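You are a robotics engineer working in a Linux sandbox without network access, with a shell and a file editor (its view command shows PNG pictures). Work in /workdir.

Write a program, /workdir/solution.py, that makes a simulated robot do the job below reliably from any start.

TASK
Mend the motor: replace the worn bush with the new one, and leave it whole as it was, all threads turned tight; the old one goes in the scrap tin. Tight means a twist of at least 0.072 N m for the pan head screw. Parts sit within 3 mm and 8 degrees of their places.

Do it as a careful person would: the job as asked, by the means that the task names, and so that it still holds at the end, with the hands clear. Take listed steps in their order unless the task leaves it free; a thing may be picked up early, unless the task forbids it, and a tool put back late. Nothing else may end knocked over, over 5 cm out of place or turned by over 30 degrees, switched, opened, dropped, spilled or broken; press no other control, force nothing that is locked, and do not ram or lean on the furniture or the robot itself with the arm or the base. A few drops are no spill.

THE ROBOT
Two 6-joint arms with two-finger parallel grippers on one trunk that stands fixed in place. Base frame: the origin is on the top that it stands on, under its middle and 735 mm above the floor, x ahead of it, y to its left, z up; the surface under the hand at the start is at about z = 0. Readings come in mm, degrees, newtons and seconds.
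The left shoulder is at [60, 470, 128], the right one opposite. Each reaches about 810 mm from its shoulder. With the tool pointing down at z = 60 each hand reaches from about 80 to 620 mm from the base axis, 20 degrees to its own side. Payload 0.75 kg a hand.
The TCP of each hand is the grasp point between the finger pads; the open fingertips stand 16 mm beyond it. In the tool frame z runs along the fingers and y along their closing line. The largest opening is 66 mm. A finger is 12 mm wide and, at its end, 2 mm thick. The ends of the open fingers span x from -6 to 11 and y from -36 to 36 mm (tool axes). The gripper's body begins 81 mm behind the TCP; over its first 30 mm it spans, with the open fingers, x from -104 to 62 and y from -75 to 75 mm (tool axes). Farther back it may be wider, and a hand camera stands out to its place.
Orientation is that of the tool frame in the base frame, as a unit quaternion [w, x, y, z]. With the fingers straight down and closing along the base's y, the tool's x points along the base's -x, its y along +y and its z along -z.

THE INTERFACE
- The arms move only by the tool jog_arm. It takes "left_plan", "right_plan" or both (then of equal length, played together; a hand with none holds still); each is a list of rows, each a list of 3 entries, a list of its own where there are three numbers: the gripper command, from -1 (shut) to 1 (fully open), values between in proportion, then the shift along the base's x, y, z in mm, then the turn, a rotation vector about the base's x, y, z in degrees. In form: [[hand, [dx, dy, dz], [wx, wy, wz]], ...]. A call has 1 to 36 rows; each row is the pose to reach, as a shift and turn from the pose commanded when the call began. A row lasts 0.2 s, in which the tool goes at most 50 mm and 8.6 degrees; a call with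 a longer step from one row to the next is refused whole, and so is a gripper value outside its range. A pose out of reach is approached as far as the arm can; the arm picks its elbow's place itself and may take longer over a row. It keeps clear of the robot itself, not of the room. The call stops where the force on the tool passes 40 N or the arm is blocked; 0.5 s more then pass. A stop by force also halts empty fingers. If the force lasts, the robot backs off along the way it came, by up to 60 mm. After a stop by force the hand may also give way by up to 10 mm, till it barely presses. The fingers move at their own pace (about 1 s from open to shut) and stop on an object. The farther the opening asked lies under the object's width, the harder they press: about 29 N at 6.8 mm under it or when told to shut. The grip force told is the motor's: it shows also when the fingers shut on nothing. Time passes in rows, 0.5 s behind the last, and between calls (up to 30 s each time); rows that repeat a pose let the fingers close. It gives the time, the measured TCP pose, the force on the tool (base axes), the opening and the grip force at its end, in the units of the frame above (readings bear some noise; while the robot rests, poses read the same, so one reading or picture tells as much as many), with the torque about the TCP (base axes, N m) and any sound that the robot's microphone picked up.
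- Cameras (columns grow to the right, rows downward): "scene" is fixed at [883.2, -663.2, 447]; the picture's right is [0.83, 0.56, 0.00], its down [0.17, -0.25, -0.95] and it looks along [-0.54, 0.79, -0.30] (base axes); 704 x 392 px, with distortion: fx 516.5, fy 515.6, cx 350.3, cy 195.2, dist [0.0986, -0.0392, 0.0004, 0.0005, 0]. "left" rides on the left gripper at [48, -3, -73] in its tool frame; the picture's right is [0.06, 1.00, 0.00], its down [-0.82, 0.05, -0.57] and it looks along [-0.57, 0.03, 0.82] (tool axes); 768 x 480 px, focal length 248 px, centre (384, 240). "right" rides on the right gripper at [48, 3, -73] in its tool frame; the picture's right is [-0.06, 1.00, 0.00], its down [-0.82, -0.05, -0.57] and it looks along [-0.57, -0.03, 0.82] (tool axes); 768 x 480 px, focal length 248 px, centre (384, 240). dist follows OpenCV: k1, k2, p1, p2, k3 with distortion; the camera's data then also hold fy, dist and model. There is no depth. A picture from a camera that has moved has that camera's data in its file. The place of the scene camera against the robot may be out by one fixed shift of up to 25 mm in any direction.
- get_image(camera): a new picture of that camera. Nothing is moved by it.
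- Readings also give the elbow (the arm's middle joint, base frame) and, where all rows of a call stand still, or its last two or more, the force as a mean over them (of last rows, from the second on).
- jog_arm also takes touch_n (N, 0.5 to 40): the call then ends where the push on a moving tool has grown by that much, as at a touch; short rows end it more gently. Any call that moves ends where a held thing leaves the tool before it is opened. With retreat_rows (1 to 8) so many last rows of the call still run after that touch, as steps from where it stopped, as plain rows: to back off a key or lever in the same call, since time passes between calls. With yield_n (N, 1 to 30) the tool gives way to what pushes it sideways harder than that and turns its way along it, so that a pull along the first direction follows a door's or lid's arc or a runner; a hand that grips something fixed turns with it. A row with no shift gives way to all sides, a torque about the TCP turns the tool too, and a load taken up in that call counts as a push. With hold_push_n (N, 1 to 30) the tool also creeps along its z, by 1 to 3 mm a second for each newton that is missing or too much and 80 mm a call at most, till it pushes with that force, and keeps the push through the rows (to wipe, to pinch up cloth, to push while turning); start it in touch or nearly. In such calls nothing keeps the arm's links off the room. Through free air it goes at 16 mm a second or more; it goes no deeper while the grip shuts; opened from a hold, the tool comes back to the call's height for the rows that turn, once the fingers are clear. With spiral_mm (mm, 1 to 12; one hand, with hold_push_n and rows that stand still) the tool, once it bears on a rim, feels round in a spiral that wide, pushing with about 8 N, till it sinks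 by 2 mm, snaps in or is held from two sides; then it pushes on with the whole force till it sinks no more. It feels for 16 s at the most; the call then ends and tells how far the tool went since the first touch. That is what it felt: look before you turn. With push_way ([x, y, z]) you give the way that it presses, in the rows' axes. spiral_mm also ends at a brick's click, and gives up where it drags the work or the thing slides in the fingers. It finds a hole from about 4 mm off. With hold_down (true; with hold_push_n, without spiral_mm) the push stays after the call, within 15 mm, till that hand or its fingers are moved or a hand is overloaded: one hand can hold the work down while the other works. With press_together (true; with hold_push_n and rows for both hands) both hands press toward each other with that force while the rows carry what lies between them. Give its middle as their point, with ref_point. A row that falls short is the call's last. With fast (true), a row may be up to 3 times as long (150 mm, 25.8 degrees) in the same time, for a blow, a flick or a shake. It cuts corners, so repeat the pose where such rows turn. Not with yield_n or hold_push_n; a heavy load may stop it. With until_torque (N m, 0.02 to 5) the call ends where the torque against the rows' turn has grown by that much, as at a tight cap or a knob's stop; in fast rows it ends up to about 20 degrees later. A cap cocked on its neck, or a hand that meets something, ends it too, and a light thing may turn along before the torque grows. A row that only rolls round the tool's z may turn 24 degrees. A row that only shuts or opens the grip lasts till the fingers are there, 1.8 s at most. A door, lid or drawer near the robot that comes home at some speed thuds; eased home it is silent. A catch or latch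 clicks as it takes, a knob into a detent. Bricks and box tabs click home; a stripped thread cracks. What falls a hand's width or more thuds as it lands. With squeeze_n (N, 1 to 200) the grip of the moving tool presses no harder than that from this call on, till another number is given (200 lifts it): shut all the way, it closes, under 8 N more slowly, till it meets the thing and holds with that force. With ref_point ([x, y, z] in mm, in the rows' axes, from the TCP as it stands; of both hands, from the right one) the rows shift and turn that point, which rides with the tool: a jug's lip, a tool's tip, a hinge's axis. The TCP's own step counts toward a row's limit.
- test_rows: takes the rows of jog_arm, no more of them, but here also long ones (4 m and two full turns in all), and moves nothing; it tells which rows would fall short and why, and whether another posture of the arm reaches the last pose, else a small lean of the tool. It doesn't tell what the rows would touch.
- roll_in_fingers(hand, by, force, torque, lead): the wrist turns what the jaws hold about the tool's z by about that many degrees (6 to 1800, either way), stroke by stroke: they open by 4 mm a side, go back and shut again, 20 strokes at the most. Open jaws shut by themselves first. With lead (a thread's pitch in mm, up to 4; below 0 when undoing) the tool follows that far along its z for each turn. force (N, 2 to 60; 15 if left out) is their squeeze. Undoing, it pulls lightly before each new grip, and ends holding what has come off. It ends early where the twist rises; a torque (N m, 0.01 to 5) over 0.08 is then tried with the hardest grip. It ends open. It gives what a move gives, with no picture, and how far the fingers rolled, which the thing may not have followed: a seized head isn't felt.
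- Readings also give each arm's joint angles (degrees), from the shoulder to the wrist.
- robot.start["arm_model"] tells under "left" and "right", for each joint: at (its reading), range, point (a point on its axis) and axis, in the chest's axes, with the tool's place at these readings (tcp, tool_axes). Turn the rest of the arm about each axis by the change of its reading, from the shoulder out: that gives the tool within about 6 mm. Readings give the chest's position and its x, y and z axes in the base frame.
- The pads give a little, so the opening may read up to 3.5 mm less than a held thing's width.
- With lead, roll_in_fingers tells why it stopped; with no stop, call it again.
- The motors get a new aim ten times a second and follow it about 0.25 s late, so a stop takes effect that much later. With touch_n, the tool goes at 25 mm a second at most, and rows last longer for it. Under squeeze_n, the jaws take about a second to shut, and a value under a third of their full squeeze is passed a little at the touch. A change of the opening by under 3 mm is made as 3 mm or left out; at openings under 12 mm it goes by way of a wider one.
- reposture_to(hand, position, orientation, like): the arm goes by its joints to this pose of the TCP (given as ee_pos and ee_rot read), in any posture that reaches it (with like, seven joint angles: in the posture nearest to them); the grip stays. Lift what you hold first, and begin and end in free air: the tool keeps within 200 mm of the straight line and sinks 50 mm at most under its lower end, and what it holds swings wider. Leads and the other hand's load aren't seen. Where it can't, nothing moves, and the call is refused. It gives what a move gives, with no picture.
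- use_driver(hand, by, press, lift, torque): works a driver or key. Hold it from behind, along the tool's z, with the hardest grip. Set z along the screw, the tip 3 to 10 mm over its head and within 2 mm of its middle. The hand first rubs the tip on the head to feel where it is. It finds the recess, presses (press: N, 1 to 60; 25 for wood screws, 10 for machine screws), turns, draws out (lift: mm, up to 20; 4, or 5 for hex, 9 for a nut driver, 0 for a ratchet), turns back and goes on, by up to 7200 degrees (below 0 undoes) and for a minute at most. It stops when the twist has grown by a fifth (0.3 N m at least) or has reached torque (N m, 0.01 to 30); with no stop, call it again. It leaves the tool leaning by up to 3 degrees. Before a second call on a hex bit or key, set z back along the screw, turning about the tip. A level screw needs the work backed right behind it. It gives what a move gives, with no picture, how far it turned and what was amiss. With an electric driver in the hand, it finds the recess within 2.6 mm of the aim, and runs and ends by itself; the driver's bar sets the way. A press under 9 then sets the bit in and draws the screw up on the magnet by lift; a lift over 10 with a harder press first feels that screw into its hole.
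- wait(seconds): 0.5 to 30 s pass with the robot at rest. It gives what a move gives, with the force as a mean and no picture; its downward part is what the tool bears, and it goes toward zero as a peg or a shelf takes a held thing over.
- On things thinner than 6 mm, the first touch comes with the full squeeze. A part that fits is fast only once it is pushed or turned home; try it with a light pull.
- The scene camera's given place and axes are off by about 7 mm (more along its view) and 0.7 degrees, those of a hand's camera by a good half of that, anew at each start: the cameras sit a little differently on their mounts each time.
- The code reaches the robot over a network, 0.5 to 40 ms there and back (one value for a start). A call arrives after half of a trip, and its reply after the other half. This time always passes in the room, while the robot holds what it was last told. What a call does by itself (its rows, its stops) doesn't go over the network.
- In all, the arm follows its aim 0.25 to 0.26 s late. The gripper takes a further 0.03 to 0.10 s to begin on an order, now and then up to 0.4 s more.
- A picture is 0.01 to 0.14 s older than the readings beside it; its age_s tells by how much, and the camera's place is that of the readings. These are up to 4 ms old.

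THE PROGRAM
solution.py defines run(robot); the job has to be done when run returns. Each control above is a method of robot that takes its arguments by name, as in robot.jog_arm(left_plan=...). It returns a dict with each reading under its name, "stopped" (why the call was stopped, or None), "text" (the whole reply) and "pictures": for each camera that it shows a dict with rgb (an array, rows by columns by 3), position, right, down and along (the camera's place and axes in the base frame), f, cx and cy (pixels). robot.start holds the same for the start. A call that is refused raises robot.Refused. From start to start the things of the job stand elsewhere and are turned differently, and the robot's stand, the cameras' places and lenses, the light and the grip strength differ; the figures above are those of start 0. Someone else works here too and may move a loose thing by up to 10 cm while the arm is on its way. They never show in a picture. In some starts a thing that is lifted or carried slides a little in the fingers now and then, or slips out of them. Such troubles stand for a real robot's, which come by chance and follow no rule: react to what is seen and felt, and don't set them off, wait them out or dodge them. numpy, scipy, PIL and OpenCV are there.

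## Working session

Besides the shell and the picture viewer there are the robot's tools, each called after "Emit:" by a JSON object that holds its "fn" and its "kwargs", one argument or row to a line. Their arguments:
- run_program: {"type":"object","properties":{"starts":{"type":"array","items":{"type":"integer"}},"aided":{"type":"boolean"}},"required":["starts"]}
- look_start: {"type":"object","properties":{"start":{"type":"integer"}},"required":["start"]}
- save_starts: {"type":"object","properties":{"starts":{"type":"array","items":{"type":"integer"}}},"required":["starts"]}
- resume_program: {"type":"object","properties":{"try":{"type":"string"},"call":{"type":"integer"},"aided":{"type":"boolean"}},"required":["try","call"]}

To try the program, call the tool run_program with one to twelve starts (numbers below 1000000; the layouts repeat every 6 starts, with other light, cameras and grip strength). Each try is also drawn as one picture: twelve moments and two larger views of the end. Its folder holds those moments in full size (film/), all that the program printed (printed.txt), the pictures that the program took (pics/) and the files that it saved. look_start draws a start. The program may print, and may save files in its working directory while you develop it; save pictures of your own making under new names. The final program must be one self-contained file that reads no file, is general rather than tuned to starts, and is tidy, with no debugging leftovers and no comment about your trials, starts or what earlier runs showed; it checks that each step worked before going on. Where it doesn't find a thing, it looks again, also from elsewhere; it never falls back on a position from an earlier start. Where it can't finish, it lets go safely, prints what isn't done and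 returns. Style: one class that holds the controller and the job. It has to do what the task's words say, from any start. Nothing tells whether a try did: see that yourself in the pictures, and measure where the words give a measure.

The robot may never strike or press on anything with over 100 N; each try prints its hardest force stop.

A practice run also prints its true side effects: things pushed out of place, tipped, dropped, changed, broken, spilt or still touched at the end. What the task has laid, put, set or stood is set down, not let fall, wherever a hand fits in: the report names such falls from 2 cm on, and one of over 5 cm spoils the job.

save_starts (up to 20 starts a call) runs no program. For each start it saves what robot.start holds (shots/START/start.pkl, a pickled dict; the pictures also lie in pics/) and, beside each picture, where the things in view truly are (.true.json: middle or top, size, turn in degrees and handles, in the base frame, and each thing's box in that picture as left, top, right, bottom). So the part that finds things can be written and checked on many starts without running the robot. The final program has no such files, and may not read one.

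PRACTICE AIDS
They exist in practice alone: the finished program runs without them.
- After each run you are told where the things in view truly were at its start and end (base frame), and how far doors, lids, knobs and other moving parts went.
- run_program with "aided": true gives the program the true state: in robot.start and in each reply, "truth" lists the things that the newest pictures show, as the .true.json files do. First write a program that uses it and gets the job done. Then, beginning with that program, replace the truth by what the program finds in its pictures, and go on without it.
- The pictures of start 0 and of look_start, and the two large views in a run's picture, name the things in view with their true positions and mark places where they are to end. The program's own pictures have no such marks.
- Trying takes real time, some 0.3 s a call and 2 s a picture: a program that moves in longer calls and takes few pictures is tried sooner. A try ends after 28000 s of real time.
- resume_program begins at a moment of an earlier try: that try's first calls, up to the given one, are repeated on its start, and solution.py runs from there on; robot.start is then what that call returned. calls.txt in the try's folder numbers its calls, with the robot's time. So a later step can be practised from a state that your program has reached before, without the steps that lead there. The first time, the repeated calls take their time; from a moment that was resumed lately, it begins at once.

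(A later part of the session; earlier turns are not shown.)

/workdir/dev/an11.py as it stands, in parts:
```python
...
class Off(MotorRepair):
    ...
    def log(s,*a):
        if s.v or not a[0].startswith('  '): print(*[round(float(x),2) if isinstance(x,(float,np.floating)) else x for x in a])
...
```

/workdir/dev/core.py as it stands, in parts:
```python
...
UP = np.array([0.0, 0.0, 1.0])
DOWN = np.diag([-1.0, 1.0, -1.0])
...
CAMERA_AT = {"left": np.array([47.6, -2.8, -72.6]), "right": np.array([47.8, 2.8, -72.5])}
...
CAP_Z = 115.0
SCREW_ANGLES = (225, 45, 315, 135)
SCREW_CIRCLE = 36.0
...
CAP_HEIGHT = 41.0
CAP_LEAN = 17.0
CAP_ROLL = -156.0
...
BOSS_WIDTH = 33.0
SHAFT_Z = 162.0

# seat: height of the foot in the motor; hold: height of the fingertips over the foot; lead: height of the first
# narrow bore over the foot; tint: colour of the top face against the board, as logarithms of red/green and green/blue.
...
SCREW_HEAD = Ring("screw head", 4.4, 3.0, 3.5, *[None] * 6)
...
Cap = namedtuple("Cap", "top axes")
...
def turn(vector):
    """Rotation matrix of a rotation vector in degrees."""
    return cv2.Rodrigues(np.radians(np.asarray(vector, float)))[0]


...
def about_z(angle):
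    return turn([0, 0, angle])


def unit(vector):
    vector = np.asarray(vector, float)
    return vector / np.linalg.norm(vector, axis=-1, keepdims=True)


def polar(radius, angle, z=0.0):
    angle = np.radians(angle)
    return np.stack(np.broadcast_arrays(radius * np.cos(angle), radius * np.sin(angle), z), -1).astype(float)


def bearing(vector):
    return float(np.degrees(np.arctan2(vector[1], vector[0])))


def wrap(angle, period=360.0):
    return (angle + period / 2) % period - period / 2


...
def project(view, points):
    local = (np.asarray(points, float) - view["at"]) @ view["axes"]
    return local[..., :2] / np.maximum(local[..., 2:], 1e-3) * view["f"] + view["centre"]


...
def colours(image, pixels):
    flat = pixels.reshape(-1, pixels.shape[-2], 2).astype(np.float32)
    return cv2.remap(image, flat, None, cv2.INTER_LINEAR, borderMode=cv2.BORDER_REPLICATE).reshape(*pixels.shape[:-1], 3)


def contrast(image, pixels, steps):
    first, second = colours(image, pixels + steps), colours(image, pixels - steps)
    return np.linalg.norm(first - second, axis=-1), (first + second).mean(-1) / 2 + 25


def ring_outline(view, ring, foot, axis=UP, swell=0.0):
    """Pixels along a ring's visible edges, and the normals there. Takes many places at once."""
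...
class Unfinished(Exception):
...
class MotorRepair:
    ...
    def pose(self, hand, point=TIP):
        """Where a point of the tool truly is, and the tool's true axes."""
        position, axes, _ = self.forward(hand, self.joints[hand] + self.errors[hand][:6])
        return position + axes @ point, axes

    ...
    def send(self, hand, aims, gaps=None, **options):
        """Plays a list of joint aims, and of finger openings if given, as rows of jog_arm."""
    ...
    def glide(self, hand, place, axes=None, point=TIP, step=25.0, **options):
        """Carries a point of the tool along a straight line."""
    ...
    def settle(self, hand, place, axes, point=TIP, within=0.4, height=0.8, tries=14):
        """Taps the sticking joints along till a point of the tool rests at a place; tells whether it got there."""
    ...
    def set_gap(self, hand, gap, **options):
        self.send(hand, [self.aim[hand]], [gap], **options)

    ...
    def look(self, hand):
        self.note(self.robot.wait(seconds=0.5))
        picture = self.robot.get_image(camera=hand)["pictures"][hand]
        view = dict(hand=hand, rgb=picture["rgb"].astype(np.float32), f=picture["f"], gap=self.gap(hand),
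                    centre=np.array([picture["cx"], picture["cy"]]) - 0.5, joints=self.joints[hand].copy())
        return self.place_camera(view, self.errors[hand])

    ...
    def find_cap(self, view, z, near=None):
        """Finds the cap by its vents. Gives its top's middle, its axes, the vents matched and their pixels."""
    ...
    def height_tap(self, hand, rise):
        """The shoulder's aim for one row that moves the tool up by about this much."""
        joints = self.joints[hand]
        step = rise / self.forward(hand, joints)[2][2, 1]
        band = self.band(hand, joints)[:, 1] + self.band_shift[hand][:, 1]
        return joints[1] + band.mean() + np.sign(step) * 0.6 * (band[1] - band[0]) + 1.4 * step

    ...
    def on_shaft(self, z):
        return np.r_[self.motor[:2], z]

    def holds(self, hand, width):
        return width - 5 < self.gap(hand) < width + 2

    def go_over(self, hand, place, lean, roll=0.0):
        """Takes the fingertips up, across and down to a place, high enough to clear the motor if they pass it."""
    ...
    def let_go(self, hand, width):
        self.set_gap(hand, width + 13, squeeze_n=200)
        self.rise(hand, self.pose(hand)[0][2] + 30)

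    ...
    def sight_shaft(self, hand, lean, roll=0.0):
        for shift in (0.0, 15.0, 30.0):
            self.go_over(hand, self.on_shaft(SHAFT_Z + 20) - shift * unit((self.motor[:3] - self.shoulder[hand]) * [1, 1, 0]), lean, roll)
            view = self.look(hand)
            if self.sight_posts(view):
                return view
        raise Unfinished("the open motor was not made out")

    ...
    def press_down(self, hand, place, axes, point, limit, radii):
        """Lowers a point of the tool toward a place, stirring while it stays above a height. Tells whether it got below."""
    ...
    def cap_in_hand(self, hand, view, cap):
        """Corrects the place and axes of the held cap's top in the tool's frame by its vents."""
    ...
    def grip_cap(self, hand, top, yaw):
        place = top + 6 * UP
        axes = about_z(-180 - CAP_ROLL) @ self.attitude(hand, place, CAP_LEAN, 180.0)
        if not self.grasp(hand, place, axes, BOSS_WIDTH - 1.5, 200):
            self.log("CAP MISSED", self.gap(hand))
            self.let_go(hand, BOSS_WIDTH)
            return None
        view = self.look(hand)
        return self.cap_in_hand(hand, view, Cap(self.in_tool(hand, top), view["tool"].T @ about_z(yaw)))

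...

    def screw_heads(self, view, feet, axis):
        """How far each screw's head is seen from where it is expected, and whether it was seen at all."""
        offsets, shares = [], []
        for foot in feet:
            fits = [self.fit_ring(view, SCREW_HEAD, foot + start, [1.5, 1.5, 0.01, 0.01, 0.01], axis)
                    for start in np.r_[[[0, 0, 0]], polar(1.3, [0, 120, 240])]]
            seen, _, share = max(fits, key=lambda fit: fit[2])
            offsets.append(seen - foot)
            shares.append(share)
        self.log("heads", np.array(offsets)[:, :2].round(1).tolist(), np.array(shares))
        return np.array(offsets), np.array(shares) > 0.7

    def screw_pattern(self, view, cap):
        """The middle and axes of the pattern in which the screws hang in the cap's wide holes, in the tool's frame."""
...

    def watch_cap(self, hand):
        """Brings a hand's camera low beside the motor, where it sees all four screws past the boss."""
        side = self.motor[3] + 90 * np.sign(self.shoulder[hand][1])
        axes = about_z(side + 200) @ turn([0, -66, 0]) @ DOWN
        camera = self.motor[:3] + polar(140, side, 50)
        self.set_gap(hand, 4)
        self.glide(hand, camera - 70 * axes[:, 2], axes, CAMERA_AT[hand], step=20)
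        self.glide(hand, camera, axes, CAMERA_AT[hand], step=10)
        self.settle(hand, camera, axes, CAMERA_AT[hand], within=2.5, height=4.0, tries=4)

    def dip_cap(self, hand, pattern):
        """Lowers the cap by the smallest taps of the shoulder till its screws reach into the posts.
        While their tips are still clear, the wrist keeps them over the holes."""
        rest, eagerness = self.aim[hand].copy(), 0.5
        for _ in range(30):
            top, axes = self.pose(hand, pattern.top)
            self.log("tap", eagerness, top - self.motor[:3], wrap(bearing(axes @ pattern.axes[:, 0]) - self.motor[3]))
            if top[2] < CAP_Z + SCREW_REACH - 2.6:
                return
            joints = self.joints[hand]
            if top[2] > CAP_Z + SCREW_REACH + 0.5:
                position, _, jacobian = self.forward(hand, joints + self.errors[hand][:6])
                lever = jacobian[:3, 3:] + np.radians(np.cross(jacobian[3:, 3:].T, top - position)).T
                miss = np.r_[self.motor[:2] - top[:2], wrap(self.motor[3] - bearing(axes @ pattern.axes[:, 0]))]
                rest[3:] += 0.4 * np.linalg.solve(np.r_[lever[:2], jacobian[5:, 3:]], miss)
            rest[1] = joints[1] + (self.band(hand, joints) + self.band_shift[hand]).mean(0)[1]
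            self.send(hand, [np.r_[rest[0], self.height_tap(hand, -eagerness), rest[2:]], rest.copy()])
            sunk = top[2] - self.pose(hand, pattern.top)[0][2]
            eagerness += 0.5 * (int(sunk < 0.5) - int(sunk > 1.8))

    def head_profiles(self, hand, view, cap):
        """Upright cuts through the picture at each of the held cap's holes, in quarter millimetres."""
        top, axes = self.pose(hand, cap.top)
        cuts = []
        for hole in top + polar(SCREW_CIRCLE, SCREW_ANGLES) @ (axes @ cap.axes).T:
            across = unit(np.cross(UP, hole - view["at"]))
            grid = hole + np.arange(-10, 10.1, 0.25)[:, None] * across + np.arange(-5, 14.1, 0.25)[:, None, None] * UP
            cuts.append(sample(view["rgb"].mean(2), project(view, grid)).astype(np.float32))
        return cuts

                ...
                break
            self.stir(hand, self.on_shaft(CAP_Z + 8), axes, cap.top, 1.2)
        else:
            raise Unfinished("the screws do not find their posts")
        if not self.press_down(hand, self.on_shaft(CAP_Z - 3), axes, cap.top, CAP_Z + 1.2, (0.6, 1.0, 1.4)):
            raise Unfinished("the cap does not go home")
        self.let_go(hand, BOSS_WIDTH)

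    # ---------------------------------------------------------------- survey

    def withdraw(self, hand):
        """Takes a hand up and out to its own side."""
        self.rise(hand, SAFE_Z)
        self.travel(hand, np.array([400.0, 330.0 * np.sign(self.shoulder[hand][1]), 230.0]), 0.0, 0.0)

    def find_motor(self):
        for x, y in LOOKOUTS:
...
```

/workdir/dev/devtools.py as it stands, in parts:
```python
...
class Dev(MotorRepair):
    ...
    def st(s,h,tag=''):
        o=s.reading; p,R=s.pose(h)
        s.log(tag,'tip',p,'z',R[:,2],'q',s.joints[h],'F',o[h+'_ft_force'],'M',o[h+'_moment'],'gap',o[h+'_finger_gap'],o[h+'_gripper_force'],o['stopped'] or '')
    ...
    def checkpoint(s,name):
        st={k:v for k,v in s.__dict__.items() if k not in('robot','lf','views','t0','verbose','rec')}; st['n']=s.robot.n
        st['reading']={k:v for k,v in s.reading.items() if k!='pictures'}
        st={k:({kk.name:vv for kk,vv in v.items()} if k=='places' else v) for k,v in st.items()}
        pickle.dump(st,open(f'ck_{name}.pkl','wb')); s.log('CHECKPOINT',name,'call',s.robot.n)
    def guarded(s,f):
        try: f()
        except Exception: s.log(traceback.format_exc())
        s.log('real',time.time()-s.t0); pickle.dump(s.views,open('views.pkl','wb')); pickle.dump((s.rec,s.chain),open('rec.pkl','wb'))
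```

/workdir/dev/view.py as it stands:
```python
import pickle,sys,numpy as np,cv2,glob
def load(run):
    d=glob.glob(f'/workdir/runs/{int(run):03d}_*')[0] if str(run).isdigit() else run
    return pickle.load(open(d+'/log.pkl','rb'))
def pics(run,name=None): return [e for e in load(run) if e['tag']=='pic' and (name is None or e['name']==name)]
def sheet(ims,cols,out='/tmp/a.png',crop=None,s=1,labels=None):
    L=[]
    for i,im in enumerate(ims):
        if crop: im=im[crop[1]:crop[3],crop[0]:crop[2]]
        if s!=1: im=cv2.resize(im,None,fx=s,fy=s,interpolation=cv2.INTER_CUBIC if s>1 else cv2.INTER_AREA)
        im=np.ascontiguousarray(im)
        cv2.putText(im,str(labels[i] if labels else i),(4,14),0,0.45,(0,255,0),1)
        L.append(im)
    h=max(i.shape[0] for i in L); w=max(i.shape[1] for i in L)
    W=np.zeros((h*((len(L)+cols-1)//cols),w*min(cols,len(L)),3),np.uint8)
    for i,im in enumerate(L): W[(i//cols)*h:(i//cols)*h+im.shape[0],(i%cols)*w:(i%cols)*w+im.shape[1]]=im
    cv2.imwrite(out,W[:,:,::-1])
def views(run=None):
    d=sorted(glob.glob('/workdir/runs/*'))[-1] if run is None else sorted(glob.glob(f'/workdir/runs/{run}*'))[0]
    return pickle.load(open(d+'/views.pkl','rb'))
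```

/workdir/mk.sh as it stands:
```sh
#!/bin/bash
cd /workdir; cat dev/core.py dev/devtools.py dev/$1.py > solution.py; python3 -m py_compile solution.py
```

View /tmp/a.png

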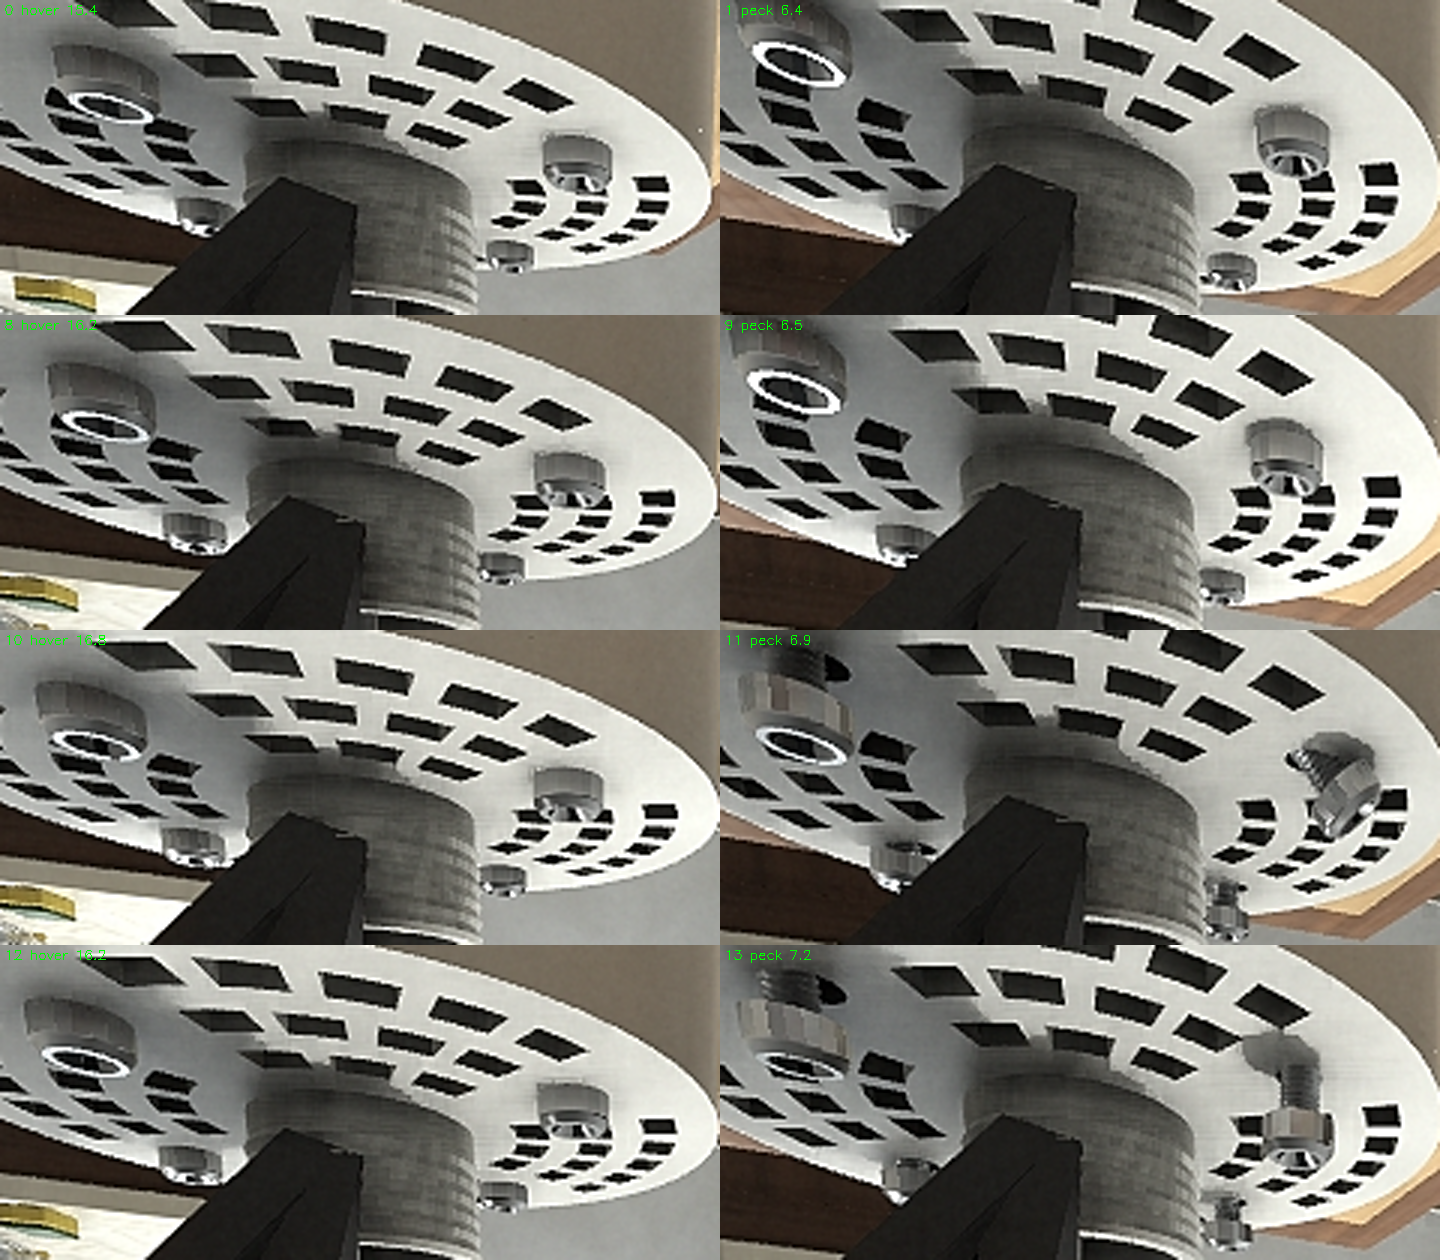

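```bash
cd /workdir; cat > dev/an18.py <<'E'
import sys; sys.path.insert(0,'/workdir/dev')
from an11 import *
def outline_scan(v,hole):
    image=cv2.GaussianBlur(v['rgb'].astype(np.float32),(0,0),0.7)
    across=unit(np.cross(UP,hole-v['at']))
    xs=np.arange(-4,4.1,.25); zs=np.arange(-2,8.1,.25)
    feet=(hole+xs[:,None]*across+zs[:,None,None]*UP).reshape(-1,3)
    px,n=ring_outline(v,SCREW_HEAD,feet)
    step,level=contrast(image,px,1.0*n)
    sc=np.sqrt(np.clip(step/level,0,0.8)).mean(1).reshape(len(zs),len(xs))
    i,j=np.unravel_index(sc.argmax(),sc.shape)
    return xs[j],zs[i],sc.max()
def ncc(a,b,x0,z0):
    a=cv2.GaussianBlur(np.log(a+25),(0,0),1.2); b=cv2.GaussianBlur(np.log(b+25),(0,0),1.2)
    cx=int(round(40+4*x0)); cz=int(round(20+4*z0))
    t=a[cz-8:cz+19,cx-21:cx+22]
    X,Z=np.meshgrid(np.arange(-21,22)/4,np.arange(-8,19)/4)
    mask=((np.abs(X/5.3)**3+np.abs((Z-1.3)/3.4)**3)<1).astype(np.float32)
    r=cv2.matchTemplate(b,t,cv2.TM_CCOEFF_NORMED,mask=mask)
    r=r[:,19-14:19+15]; prof=r.max(1); dz=(np.arange(len(prof))-(cz-8))/4
    return prof[np.abs(dz)<=1.25].max(),prof[(dz>1.9)&(dz<6.5)].max(),dz[prof.argmax()]
if __name__=='__main__':
  for run in sys.argv[1:]:
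    V=[v for v in views(run) if 'cuts' in v]
    for a,b in zip(V[::2],V[1::2]):
        T=[t for t in b['truth'] if 'centre' in t]; H=[t for t in T if 'head' in t['name']]
        out=[]
        for k,(ang,ca,cb) in enumerate(zip(SCREW_ANGLES,a['cuts'],b['cuts'])):
            h=[t for t in H if abs(wrap(bearing(np.array(t['centre'])-[430,-50,0])-ang))<30]
            sa=outline_scan(a,a['cap']+a['capaxes']@polar(36,ang)); sb=outline_scan(b,b['cap']+b['capaxes']@polar(36,ang))
            out.append('%s o%+.1f,%+.1f>%+.1f n%.2f/%.2f'%('%d,%2d'%(h[0]['centre'][2],h[0]['tilt']) if h else '   ?  ',sa[0],sa[1],sb[1],*ncc(ca,cb,np.clip(sa[0],-1.5,1.5),np.clip(sa[1],-1,1))[:2]))
        print('%.1f'%(b['cap'][2]-115),' | '.join(out))
E
python3 dev/an18.py 045
```

```text
6.4 118, 2 o-2.5,+0.0>+0.8 n0.74/0.67 | 115, 2 o-2.5,+5.5>-0.5 n0.76/0.50 | 116, 2 o-0.2,-1.0>-0.8 n0.91/0.20 | 117, 2 o+4.0,+5.5>+7.8 n0.55/0.27
4.5 116, 2 o-0.2,+0.0>-0.2 n0.49/0.41 | 115, 0 o-2.8,+4.8>+8.0 n0.52/0.67 | 115, 0 o-0.2,-1.2>-1.0 n0.78/0.29 | 115, 2 o+3.2,+5.2>+8.0 n0.74/0.40
6.5 119, 4 o-0.2,+0.2>+1.2 n0.57/0.44 | 115, 0 o-3.0,+4.8>+7.8 n0.49/0.52 | 116, 1 o-0.8,-0.2>+0.2 n0.86/0.37 | 117, 4 o+4.0,+5.0>+0.8 n0.73/0.40
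7.5 120, 4 o-0.5,+0.5>+1.2 n0.58/0.42 | 115, 4 o-2.8,+5.5>-0.2 n0.74/0.42 | 117, 4 o-0.8,-0.2>-0.2 n0.89/0.32 | 118, 4 o+3.8,+5.5>+1.0 n0.69/0.41
6.5 119, 4 o-3.8,+4.2>+1.0 n0.44/0.46 | 115, 0 o+0.5,+6.2>+7.5 n0.71/0.32 | 116, 1 o-0.8,-1.0>+0.0 n0.95/0.26 | 117, 3 o+4.0,+5.5>+1.2 n0.62/0.37
6.9 121, 0 o-4.0,+3.2>+1.8 n0.47/0.45 | 119,42 o+0.0,+5.8>+8.0 n0.13/0.32 | 121, 0 o-0.2,-0.5>+3.5 n0.64/0.45 | 121, 0 o+3.2,+4.8>+7.5 n0.66/0.34
7.2 121, 5 o-1.5,+0.8>+1.8 n0.23/0.33 | 121, 0 o+0.2,+6.2>+7.2 n0.45/0.40 | 121, 5 o-1.0,-0.2>+3.2 n0.68/0.39 | 121, 5 o+4.0,+5.0>+7.2 n0.52/0.24
7.6 121, 1 o+0.0,+0.0>+1.0 n0.26/0.17 | 121, 2 o-3.8,+5.0>+6.0 n0.69/0.53 | 120,30 o-0.5,-1.2>-1.0 n0.64/0.33 | 119,18 o+3.5,+5.2>+7.8 n0.64/0.37
```

```bash
cd /workdir; cat > dev/exp25.py <<'E'
def run(robot):
    s=Dev(robot,'/workdir/runs/041_start%d/ck_on3.pkl'%(1 if robot.start['t']>1260 else 3)); s.guarded(lambda: go(s))
def heads(s):
    T=[t for t in s.robot.truth or [] if 'centre' in t]
    cap=[t for t in T if 'end cap' in t['name']]
    return [(t['centre'],t['tilt']) for t in cap],[(t['centre'][2],t['tilt']) for t in sorted([t for t in T if 'head' in t['name']],key=lambda t: bearing(np.array(t['centre'])-[430,-50,0])%360)]
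def watch(s,d,h,first=False,lean=80,yaw=26):
    hand='left'; side=s.motor[3]+90
    axes = about_z(side + 180+yaw) @ turn([0, -lean, 0]) @ DOWN
    camera = s.motor[:3] + polar(d, side, h)
    if first:
        s.set_gap(hand, 4)
        s.glide(hand, camera - 70 * axes[:, 2], axes, CAMERA_AT[hand], step=20)
    s.glide(hand, camera, axes, CAMERA_AT[hand], step=10)
    s.settle(hand, camera, axes, CAMERA_AT[hand], within=2.0, height=2.5, tries=4)
def shot(s,kind,cap,h):
    v=s.look('left'); s.views[-1].update(cap=s.pose('right',cap.top)[0],capaxes=s.pose('right')[1]@cap.axes,kind=kind,h=h,cuts=s.head_profiles('right',v,cap))
def go(s):
    hand='right'; parked=s.parked; self=s
    s.sight_shaft(hand, CAP_LEAN, CAP_ROLL)
    self.set_gap(hand, BOSS_WIDTH + 15)
    self.go_over(hand, parked[:3] + 65 * UP, CAP_LEAN, CAP_ROLL)
    found = self.find_cap(self.look(hand), parked[2])
    parked = np.r_[found[0][:2], parked[2], parked[3] + wrap(bearing(found[1][:, 0]) - parked[3], 90)]
    cap = self.grip_cap(hand, parked[:3], parked[3])
    watch(s,110,12,True); s.st('left'); s.look('left'); s.views[-1].update(kind='bg')
    s.robot.get_image(camera='scene')
    s.glide('left', s.motor[:3]+polar(190,100,12), None, CAMERA_AT['left'])
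    high = SHAFT_Z + CAP_HEIGHT + 10
    self.glide(hand, np.r_[parked[:2], high], None, cap.top, step=15)
    axes = about_z(self.motor[3]) @ cap.axes.T
    self.glide(hand, self.on_shaft(high), axes, cap.top, step=18)
    self.glide(hand, self.on_shaft(CAP_Z + 22), axes, cap.top, step=8)
    s.st(hand)
    watch(s,110,50); s.robot.get_image(camera='scene')
    s.cap=(cap.top,cap.axes); s.checkpoint('watch')
    for off in ((1.5,0,0),(0,0,0),(0,-1.5,0)):
        view=s.look(hand)
        cap=s.cap_in_hand(hand,view,cap)
        pattern=s.screw_pattern(view,cap)
        axes = about_z(self.motor[3]) @ pattern.axes.T
        s.motor[:3]+=off
        s.settle(hand, self.on_shaft(CAP_Z + 16), axes, pattern.top, within=0.9, height=2.0)
        for h in (38,52):
            watch(s,110,h); shot(s,'hover',cap,h)
        s.dip_cap(hand,pattern)
        s.motor[:3]-=off
        for h in (43,29,12):
            watch(s,110,h); shot(s,'peck',cap,h)
        s.look(hand); s.log('PECK',s.pose(hand,pattern.top)[0]-s.motor[:3],heads(s))
        s.glide(hand,self.on_shaft(CAP_Z + 18),axes,pattern.top,step=3,free=False); s.log('up',s.pose(hand,pattern.top)[0]-s.motor[:3])
E
sed -i 's/place = top + 6 \* UP/place = top + 10 * UP/' dev/core.py; ./mk.sh exp25
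```

```text
(no output)
```

Emit:
{"fn": "resume_program", "kwargs": {
  "try": "041_start3",
  "call": 640,
  "aided": true
}}

```text
start 3: the program ran to its end; ended at 1356 s after 140 calls; force stops 0; side effects: mo cover is still touched; picture: runs/047_start3/film.png
truly, at the start (base frame, mm): new bush middle [480.0, 100.0, 22.0], turned 90.0 degrees; vented end cap middle [430.0, -50.0, 104.0], turned 90.0 degrees; pan head screw middle [405.0, -75.0, 110.0], turned 90.0 degrees; pan head screw middle [455.0, -75.0, 110.0], turned 90.0 degrees; pan head screw middle [455.0, -24.0, 110.0], turned 90.0 degrees; scrap tin top [390.0, 250.0, 16.0], turned 90.0 degrees; motor leaflet middle [180.0, -73.0, 133.0], turned 88.0 degrees; customer motor middle [415.0, -50.0, 87.0], turned 90.0 degrees; scrap tin middle [390.0, 250.0, 23.0], turned 90.0 degrees; motor service board middle [460.0, -50.0, 19.0], turned 90.0 degrees; service screwdriver middle [560.0, 240.0, 27.0], turned -90.0 degrees
truly, at the end (base frame, mm): oil slinger middle [429.0, -50.0, 115.0], turned 83.0 degrees; vented end cap middle [431.0, -51.0, 126.0], turned 90.0 degrees; bush retainer middle [430.0, -50.0, 96.0], turned 94.0 degrees; pan head screw middle [405.0, -24.0, 133.0], turned 150.0 degrees; pan head screw middle [406.0, -75.0, 132.0], turned 168.0 degrees; pan head screw middle [456.0, -76.0, 132.0], turned 150.0 degrees; pan head screw middle [455.0, -26.0, 132.0], turned 119.0 degrees; customer motor middle [414.0, -50.0, 87.0], turned 90.0 degrees; motor service board middle [460.0, -50.0, 19.0], turned 90.0 degrees; motor leaflet middle [180.0, -73.0, 133.0], turned 88.0 degrees; scrap tin middle [390.0, 250.0, 23.0], turned 90.0 degrees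; service screwdriver middle [560.0, 240.0, 27.0], turned -90.0 degrees
```

```bash
cd /workdir; ./L 260 | grep -v "tap\|settled"; cat > /tmp/v1.py <<'E'
import sys; sys.path.insert(0,'/workdir/dev')
from an11 import *
V=[v for v in views('047') if 'cuts' in v]
ims=[];lab=[]
for i in (0,1,2,3,4,7,8,9):
    v=V[i]
    across=unit(np.cross(UP,v['cap']-v['at']))
    grid=v['cap']+np.arange(-50,50,1/7)[:,None]*across+np.arange(25,-17,-1/7)[:,None,None]*UP
    ims.append(colours(v['rgb'],project(v,grid))); lab.append('%d %s h%d %.1f'%(i,v['kind'],v['h'],v['cap'][2]-115))
sheet(ims,2,labels=lab)
E
python3 /tmp/v1.py
```

```text
[645 1235s] posts 4 [ 0.6   0.   -0.29] [ 0.   -0.15 -0.02  0.03  0.12 -0.12 -0.1   0.23]
[660 1249s] cap in hand [-0.14 -0.16 -0.67] [-0.31 -0.53  0.32] 29
[664 1257s]  tip [484.13 -19.94 158.66] z [ 0.46 -0.87 -0.16] q [  43.8    28.39   96.06  139.68   31.61 -149.21] F [0.9, -1.3, -1.2] M [0.05, 0.04, 0.08] gap 4.5 0.1 
[671 1268s]  tip [439.17 -51.01 148.41] z [ 0.27  0.11 -0.96] q [  49.46   31.29   58.24   -5.61   79.45 -148.71] F [4.0, 5.4, 0.5] M [-0.03, 0.05, 0.04] gap 28.8 32.9 
[673 1270s] CHECKPOINT watch call 673
[675 1271s] cap in hand [ 0.05  0.03 -0.01] [ 0.06 -0.11  0.12] 27
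[675 1271s] heads [[0.3, 1.0], [1.3, 0.2], [-0.4, 0.0], [-0.6, 0.9]] [0.84 0.82 0.87 0.33]
[675 1271s] pattern [ 0.53  0.55 -1.23] [0.35 0.24 0.38 0.  ]
[708 1298s] PECK [1.04 0.35 7.98] ([([431.0, -51.0, 112.0], 1)], [(117.0, 1), (118.0, 1), (121.0, 14), (121.0, 12)])
[709 1299s] up [-1.01 -2.26 16.66]
[711 1300s] cap in hand [ 0.    0.03 -0.06] [-0.    0.08  0.1 ] 27
[711 1300s] heads [[-0.7, -0.1], [-0.5, 0.7], [-0.4, 0.8], [-0.3, -3.2]] [0.75 0.93 0.82 0.35]
[711 1300s] pattern [-0.61  0.37  0.4 ] [0.37 0.33 0.24 0.  ]
[743 1326s] PECK [-0.07 -0.44  9.67] ([([431.0, -51.0, 113.0], 1)], [(119.0, 2), (120.0, 1), (120.0, 1), (119.0, 2)])
[744 1327s] up [ 1.02 -1.85 17.6 ]
[746 1328s] cap in hand [-0.03  0.   -0.04] [-0.1  -0.03  0.12] 26
[746 1328s] heads [[-0.4, -0.2], [-0.6, 0.9], [-0.2, 1.2], [-1.3, -2.7]] [0.76 0.89 0.91 0.35]
[746 1328s] pattern [-0.57  0.5   0.86] [0.38 0.34 0.32 0.  ]
[779 1355s] PECK [-0.02 -1.5   9.52] ([([431.0, -52.0, 113.0], 1)], [(121.0, 16), (120.0, 2), (120.0, 2), (120.0, 6)])
[780 1356s] up [ 0.5  -0.76 22.1 ]
[780 1356s] real 156.16
```

View /tmp/a.png

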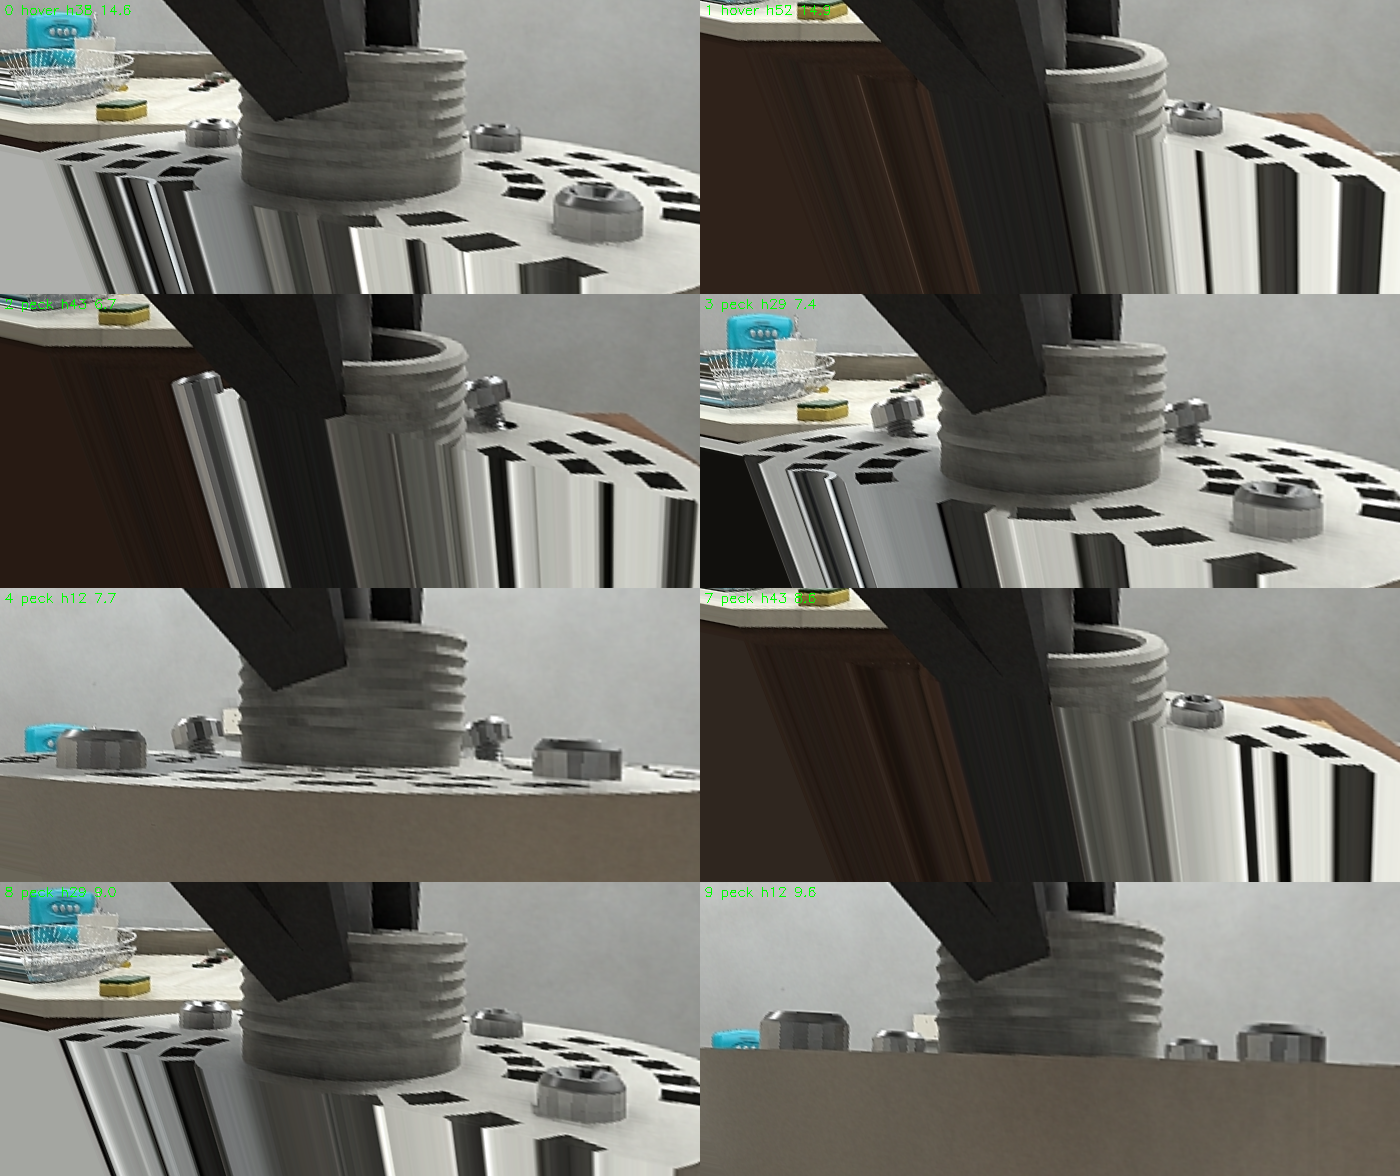

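```bash
cd /workdir; cat > /tmp/v1.py <<'E'
import sys; sys.path.insert(0,'/workdir/dev')
from an11 import *
V=[v for v in views('045') if 'cuts' in v]
for v in V[:16:3]: print(v['joints']-V[0]['joints'], v['rgb'][400:470,650:750].reshape(-1,3).mean(0), (v['rgb'].astype(float)-V[0]['rgb'])[400:470,650:750].std())
V=[v for v in views('047') if 'kind' in v]
sheet([V[0]['rgb'][::-1,::-1],V[5]['rgb'][::-1,::-1],cv2.imread(sorted(glob.glob('/workdir/runs/047*/pics/*scene.png'))[-1])[:,:,::-1]],2)
E
python3 /tmp/v1.py
```

```text
[0. 0. 0. 0. 0. 0.] [116.73 116.07 112.31] 0.0
[ 0.13  0.26 -0.27 -0.   -0.04  0.  ] [123.33 122.32 118.53] 6.052983720312433
[ 0.23  0.41 -0.35 -0.01 -0.06  0.1 ] [108.44 107.89 104.23] 6.849399455774346
[ 0.24  0.46 -0.35 -0.01 -0.06  0.1 ] [122.86 121.88 118.04] 5.542577867084811
[ 0.22  0.5  -0.35 -0.   -0.04  0.11] [116.09 115.4  111.55] 2.2519658889688725
[ 0.22  0.5  -0.34 -0.01 -0.06  0.12] [111.37 110.75 107.01] 4.706661364925422
```

View /tmp/a.png

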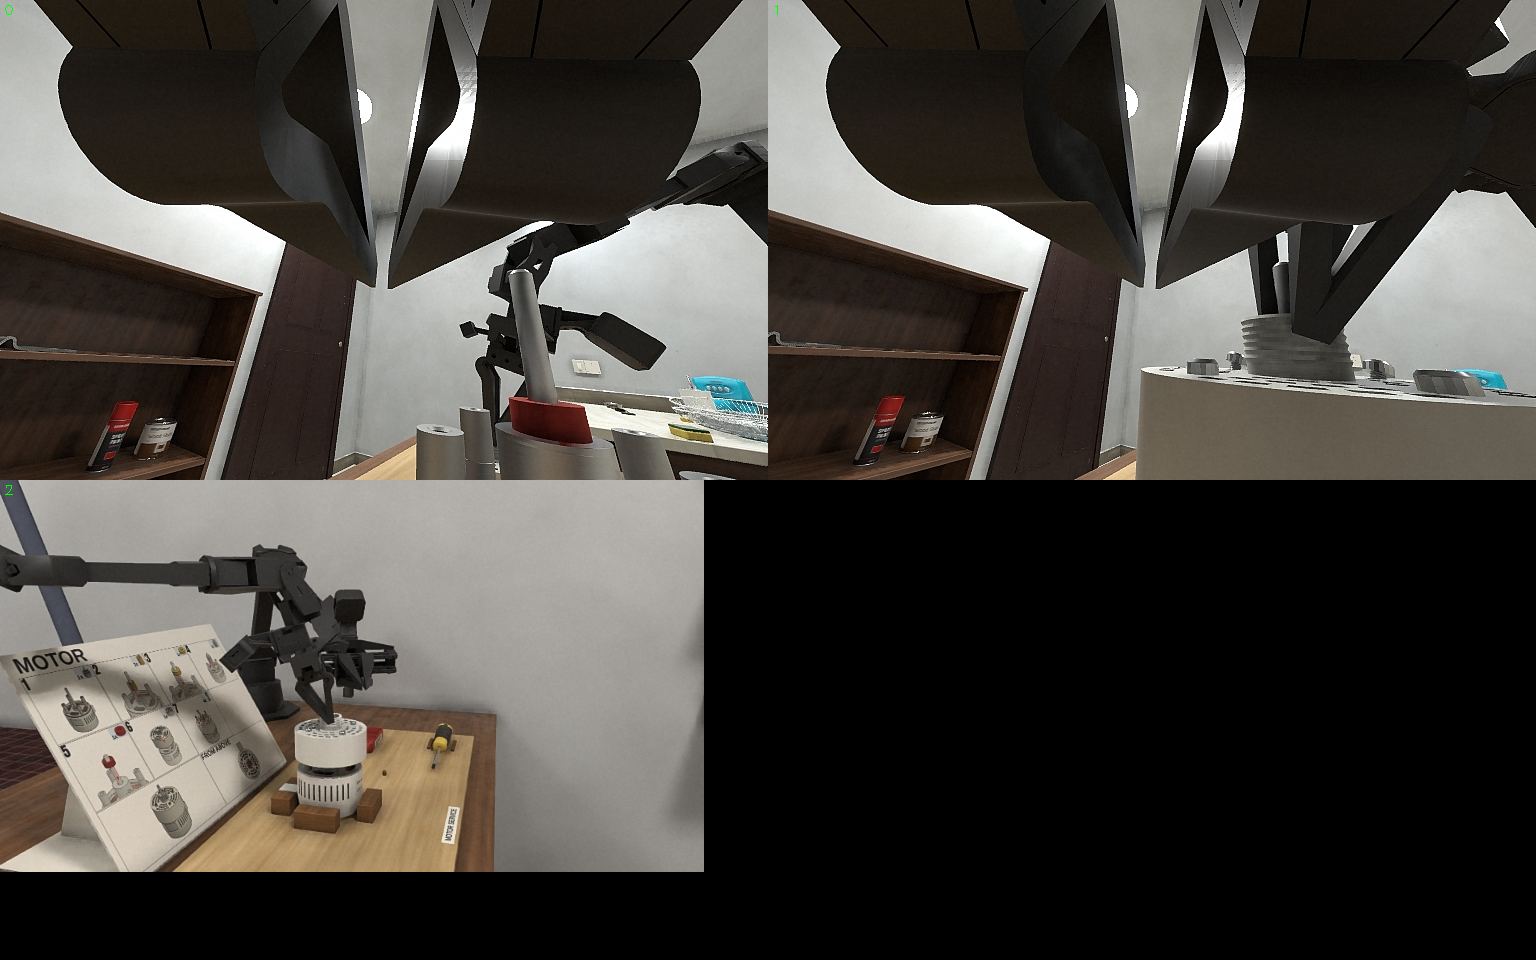

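```bash
cd /workdir; python3 - <<'E'
import re
s=open('dev/core.py').read()
a=s.index('    def watch_cap(self, hand):'); b=s.index('    def dip_cap(')
s=s[:a]+'''    def watch_cap(self, hand):
        """Brings a hand's camera level with the cap, where it sees all four screws against the room, and looks."""
        side = self.motor[3] + 90 * np.sign(self.shoulder[hand][1])
        axes = about_z(side + 210) @ turn([0, -80, 0]) @ DOWN
        camera = self.motor[:3] + polar(135, side, 18)
        self.set_gap(hand, 4)
        self.glide(hand, camera - 70 * axes[:, 2] + 30 * UP, axes, CAMERA_AT[hand], step=20)
        self.glide(hand, camera, axes, CAMERA_AT[hand], step=10)
        self.settle(hand, camera, axes, CAMERA_AT[hand], within=2.0, height=2.0, tries=6)
        return self.look(hand)

'''+s[b:]
a=s.index('    def head_profiles('); b=s.index('    # ---------------------------------------------------------------- survey')
s=s[:a]+'''    def head_heights(self, hand, cap, empty):
        """How high each screw stands over the held cap: seen from the side, by what it hides of an empty view."""
        view = self.look(empty["hand"])
        now, room = (cv2.GaussianBlur(np.log(each["rgb"] + 25), (0, 0), 0.7) for each in (view, empty))
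        now -= np.median((now - room)[np.abs(room.mean(2) - 4.9) < 0.5], axis=0)
        darkest, brightest = cv2.erode(room, None), cv2.dilate(room, None)
        top, axes = self.pose(hand, cap.top)
        levels, heights = np.arange(0, 11, 0.25), []
        for hole in top + polar(SCREW_CIRCLE, SCREW_ANGLES) @ (axes @ cap.axes).T:
            across = unit(np.cross(UP, hole - view["at"]))
            cut = hole + np.arange(-4, 4.1, 0.25)[:, None] * across + levels[:, None, None] * UP
            seen, behind = colours(now, project(view, cut)), project(empty, cut - view["at"] + empty["at"])
            change = np.maximum(seen - colours(brightest, behind), colours(darkest, behind) - seen).max(2)
            hidden = cv2.blur((change > 0.12).astype(np.float32), (9, 3)).max(1) > 0.6
            heights.append(np.max(levels * hidden))
        self.log("heights", np.array(heights), top - self.motor[:3])
        return np.array(heights)

    def enter_screws(self, hand, cap, empty):
        """Dips the cap till each screw is in its post, which a screw that stands proud is not. Gives the cap's
        place in the tool, or None."""
        for _ in range(3):
            view = self.look(hand)
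            cap = self.cap_in_hand(hand, view, cap)
            pattern = self.screw_pattern(view, cap)
            axes = about_z(self.motor[3]) @ pattern.axes.T
            self.settle(hand, self.on_shaft(CAP_Z + 16), axes, pattern.top, within=0.9, height=2.0)
            hanging = self.head_heights(hand, cap, empty)
            self.dip_cap(hand, pattern)
            proud = self.head_heights(hand, cap, empty) - np.minimum(hanging, np.median(hanging) + 0.7)
            if np.abs(proud).max() < 1.7:
                return cap
            self.send(hand, [np.r_[self.aim[hand][0], self.height_tap(hand, 7), self.aim[hand][2:]]])
        return None

    def put_cap_on(self, hand, helper, parked):
        """Takes the cap from the board and seats it on the motor, with each screw in its post."""
        for _ in range(5):
            self.sight_shaft(hand, CAP_LEAN, CAP_ROLL)
            self.set_gap(hand, BOSS_WIDTH + 15)
            self.go_over(hand, parked[:3] + 65 * UP, CAP_LEAN, CAP_ROLL)
            found = self.find_cap(self.look(hand), parked[2])
            if found is None:
                continue
            parked = np.r_[found[0][:2], parked[2], parked[3] + wrap(bearing(found[1][:, 0]) - parked[3], 90)]
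            cap = self.grip_cap(hand, parked[:3], parked[3])
            if cap is None:
                continue
            axes = about_z(self.motor[3]) @ cap.axes.T
            self.glide(hand, np.r_[parked[:2], CAP_CLEAR_Z], None, cap.top, step=15)
            self.glide(hand, self.on_shaft(CAP_CLEAR_Z), axes, cap.top, step=18)
            if not self.holds(hand, BOSS_WIDTH - 1.5):
                raise Unfinished("the cap slipped out of the fingers")
            empty = self.watch_cap(helper)
            self.glide(hand, self.on_shaft(CAP_Z + 21), axes, cap.top, step=8, free=False)
            entered = self.enter_screws(hand, cap, empty)
            self.glide(helper, self.pose(helper)[0] + polar(80, bearing(empty["at"] - self.motor[:3]), 40))
            if entered:
                break
            parked = self.park_cap(hand, cap, parked[:3])
        else:
            raise Unfinished("the cap's screws could not be brought into their posts")
        axes = about_z(self.motor[3]) @ entered.axes.T
        if not self.press_down(hand, self.on_shaft(CAP_Z - 3), axes, entered.top, CAP_Z + 1.2, (0.6, 1.0, 1.4)):
            raise Unfinished("the cap does not go home")
        self.let_go(hand, BOSS_WIDTH)

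'''+s[b:]
a=s.index('        high = SHAFT_Z + CAP_HEIGHT + 10\n        self.glide(hand, self.on_shaft(high), axes, cap.top, step=10, free=False)'); b=s.index('    def screw_heads(')
s=s[:a]+'''        return self.park_cap(hand, cap, place + CAP_HEIGHT * UP)

    def park_cap(self, hand, cap, top):
        """Lifts the held cap off the shaft and stands it on the board. Gives the place and the turn of its top."""
        self.glide(hand, self.on_shaft(CAP_CLEAR_Z), about_z(self.motor[3]) @ cap.axes.T, cap.top, step=10, free=False)
        yaw = self.motor[3] + bearing(top - self.shoulder[hand]) - bearing(self.motor[:3] - self.shoulder[hand])
        axes = about_z(yaw) @ cap.axes.T
        self.glide(hand, np.r_[top[:2], CAP_CLEAR_Z], axes, cap.top, step=18)
        self.glide(hand, top + 12 * UP, axes, cap.top, step=15)
        if not self.holds(hand, BOSS_WIDTH - 1.5):
            raise Unfinished("the cap slipped out of the fingers")
        self.glide(hand, top - 2.5 * UP, axes, cap.top, step=2.5, free=False)
        self.let_go(hand, BOSS_WIDTH + 2)
        return np.r_[top, yaw]

'''+s[b:]
s=s.replace("SHAFT_Z = 162.0\n","SHAFT_Z = 162.0\nCAP_CLEAR_Z = SHAFT_Z + CAP_HEIGHT + 10\n")
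open('dev/core.py','w').write(s)
E
cat > dev/exp26.py <<'E'
def heads(s):
    T=[t for t in s.robot.truth or [] if 'centre' in t]
    cap=[t for t in T if 'end cap' in t['name']]; H=[t for t in T if 'head' in t['name']]
    out=[]
    for a in SCREW_ANGLES:
        h=[t for t in H if abs(wrap(bearing(np.array(t['centre'])-[430,-50,0])-a))<30]
        out.append((h[0]['centre'][2],h[0]['tilt']) if h else None)
    return [(t['centre'],t['tilt']) for t in cap],out
class D2(Dev):
    offs=[]
    def head_heights(s,hand,cap,empty):
        h=super().head_heights(hand,cap,empty); s.views[-1].update(cap=s.pose(hand,cap.top)[0],capaxes=s.pose(hand)[1]@cap.axes,empty=empty['id'],heights=h); s.log('TRUE',heads(s)); return h
    def screw_pattern(s,view,cap):
        p=super().screw_pattern(view,cap)
        if s.offs:
            o=s.offs.pop(0); p=Cap(p.top+p.axes@np.array(o),p.axes); s.log('OFFSET',o)
        return p
def run(robot):
    s=D2(robot,'/workdir/runs/041_start%d/ck_on3.pkl'%(1 if robot.start['t']>1260 else 3)); s.offs=[(1.8,0,0),(0,-1.8,0),(-1.6,0.8,0),(0,1.6,0)]; s.guarded(lambda: go(s))
def go(s):
    s.put_cap_on('right','left',s.parked); s.checkpoint('capon')
    s.withdraw('left'); s.look('right'); s.log('TRUE',heads(s)); s.st('left')
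E
./mk.sh exp26
```

```text
(no output)
```

Emit:
{"fn": "resume_program", "kwargs": {
  "try": "041_start3",
  "call": 640,
  "aided": true
}}

```text
start 3: the program ran to its end; ended at 1286 s after 49 calls; force stops 0; side effects: none; picture: runs/048_start3/film.png
truly, at the start (base frame, mm): new bush middle [480.0, 100.0, 22.0], turned 90.0 degrees; vented end cap middle [430.0, -50.0, 104.0], turned 90.0 degrees; pan head screw middle [405.0, -75.0, 110.0], turned 90.0 degrees; pan head screw middle [455.0, -75.0, 110.0], turned 90.0 degrees; pan head screw middle [455.0, -24.0, 110.0], turned 90.0 degrees; scrap tin top [390.0, 250.0, 16.0], turned 90.0 degrees; motor leaflet middle [180.0, -73.0, 133.0], turned 88.0 degrees; customer motor middle [415.0, -50.0, 87.0], turned 90.0 degrees; scrap tin middle [390.0, 250.0, 23.0], turned 90.0 degrees; motor service board middle [460.0, -50.0, 19.0], turned 90.0 degrees; service screwdriver middle [560.0, 240.0, 27.0], turned -90.0 degrees
truly, at the end (base frame, mm): oil slinger middle [429.0, -50.0, 115.0], turned 83.0 degrees; vented end cap middle [430.0, -50.0, 104.0], turned 90.0 degrees; bush retainer middle [430.0, -50.0, 96.0], turned 94.0 degrees; pan head screw middle [404.0, -25.0, 115.0], turned 176.0 degrees; pan head screw middle [404.0, -76.0, 115.0], turned 167.0 degrees; pan head screw middle [455.0, -75.0, 115.0], turned 130.0 degrees; pan head screw middle [455.0, -24.0, 115.0], turned 121.0 degrees; worn bush middle [390.0, 252.0, 26.0], turned 124.0 degrees; scrap tin top [390.0, 250.0, 16.0], turned 90.0 degrees; customer motor middle [414.0, -50.0, 87.0], turned 90.0 degrees; motor service board middle [460.0, -50.0, 19.0], turned 90.0 degrees; scrap tin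 middle [390.0, 250.0, 23.0], turned 90.0 degrees; motor leaflet middle [180.0, -73.0, 133.0], turned 88.0 degrees; service screwdriver middle [560.0, 240.0, 27.0], turned -90.0 degrees
```

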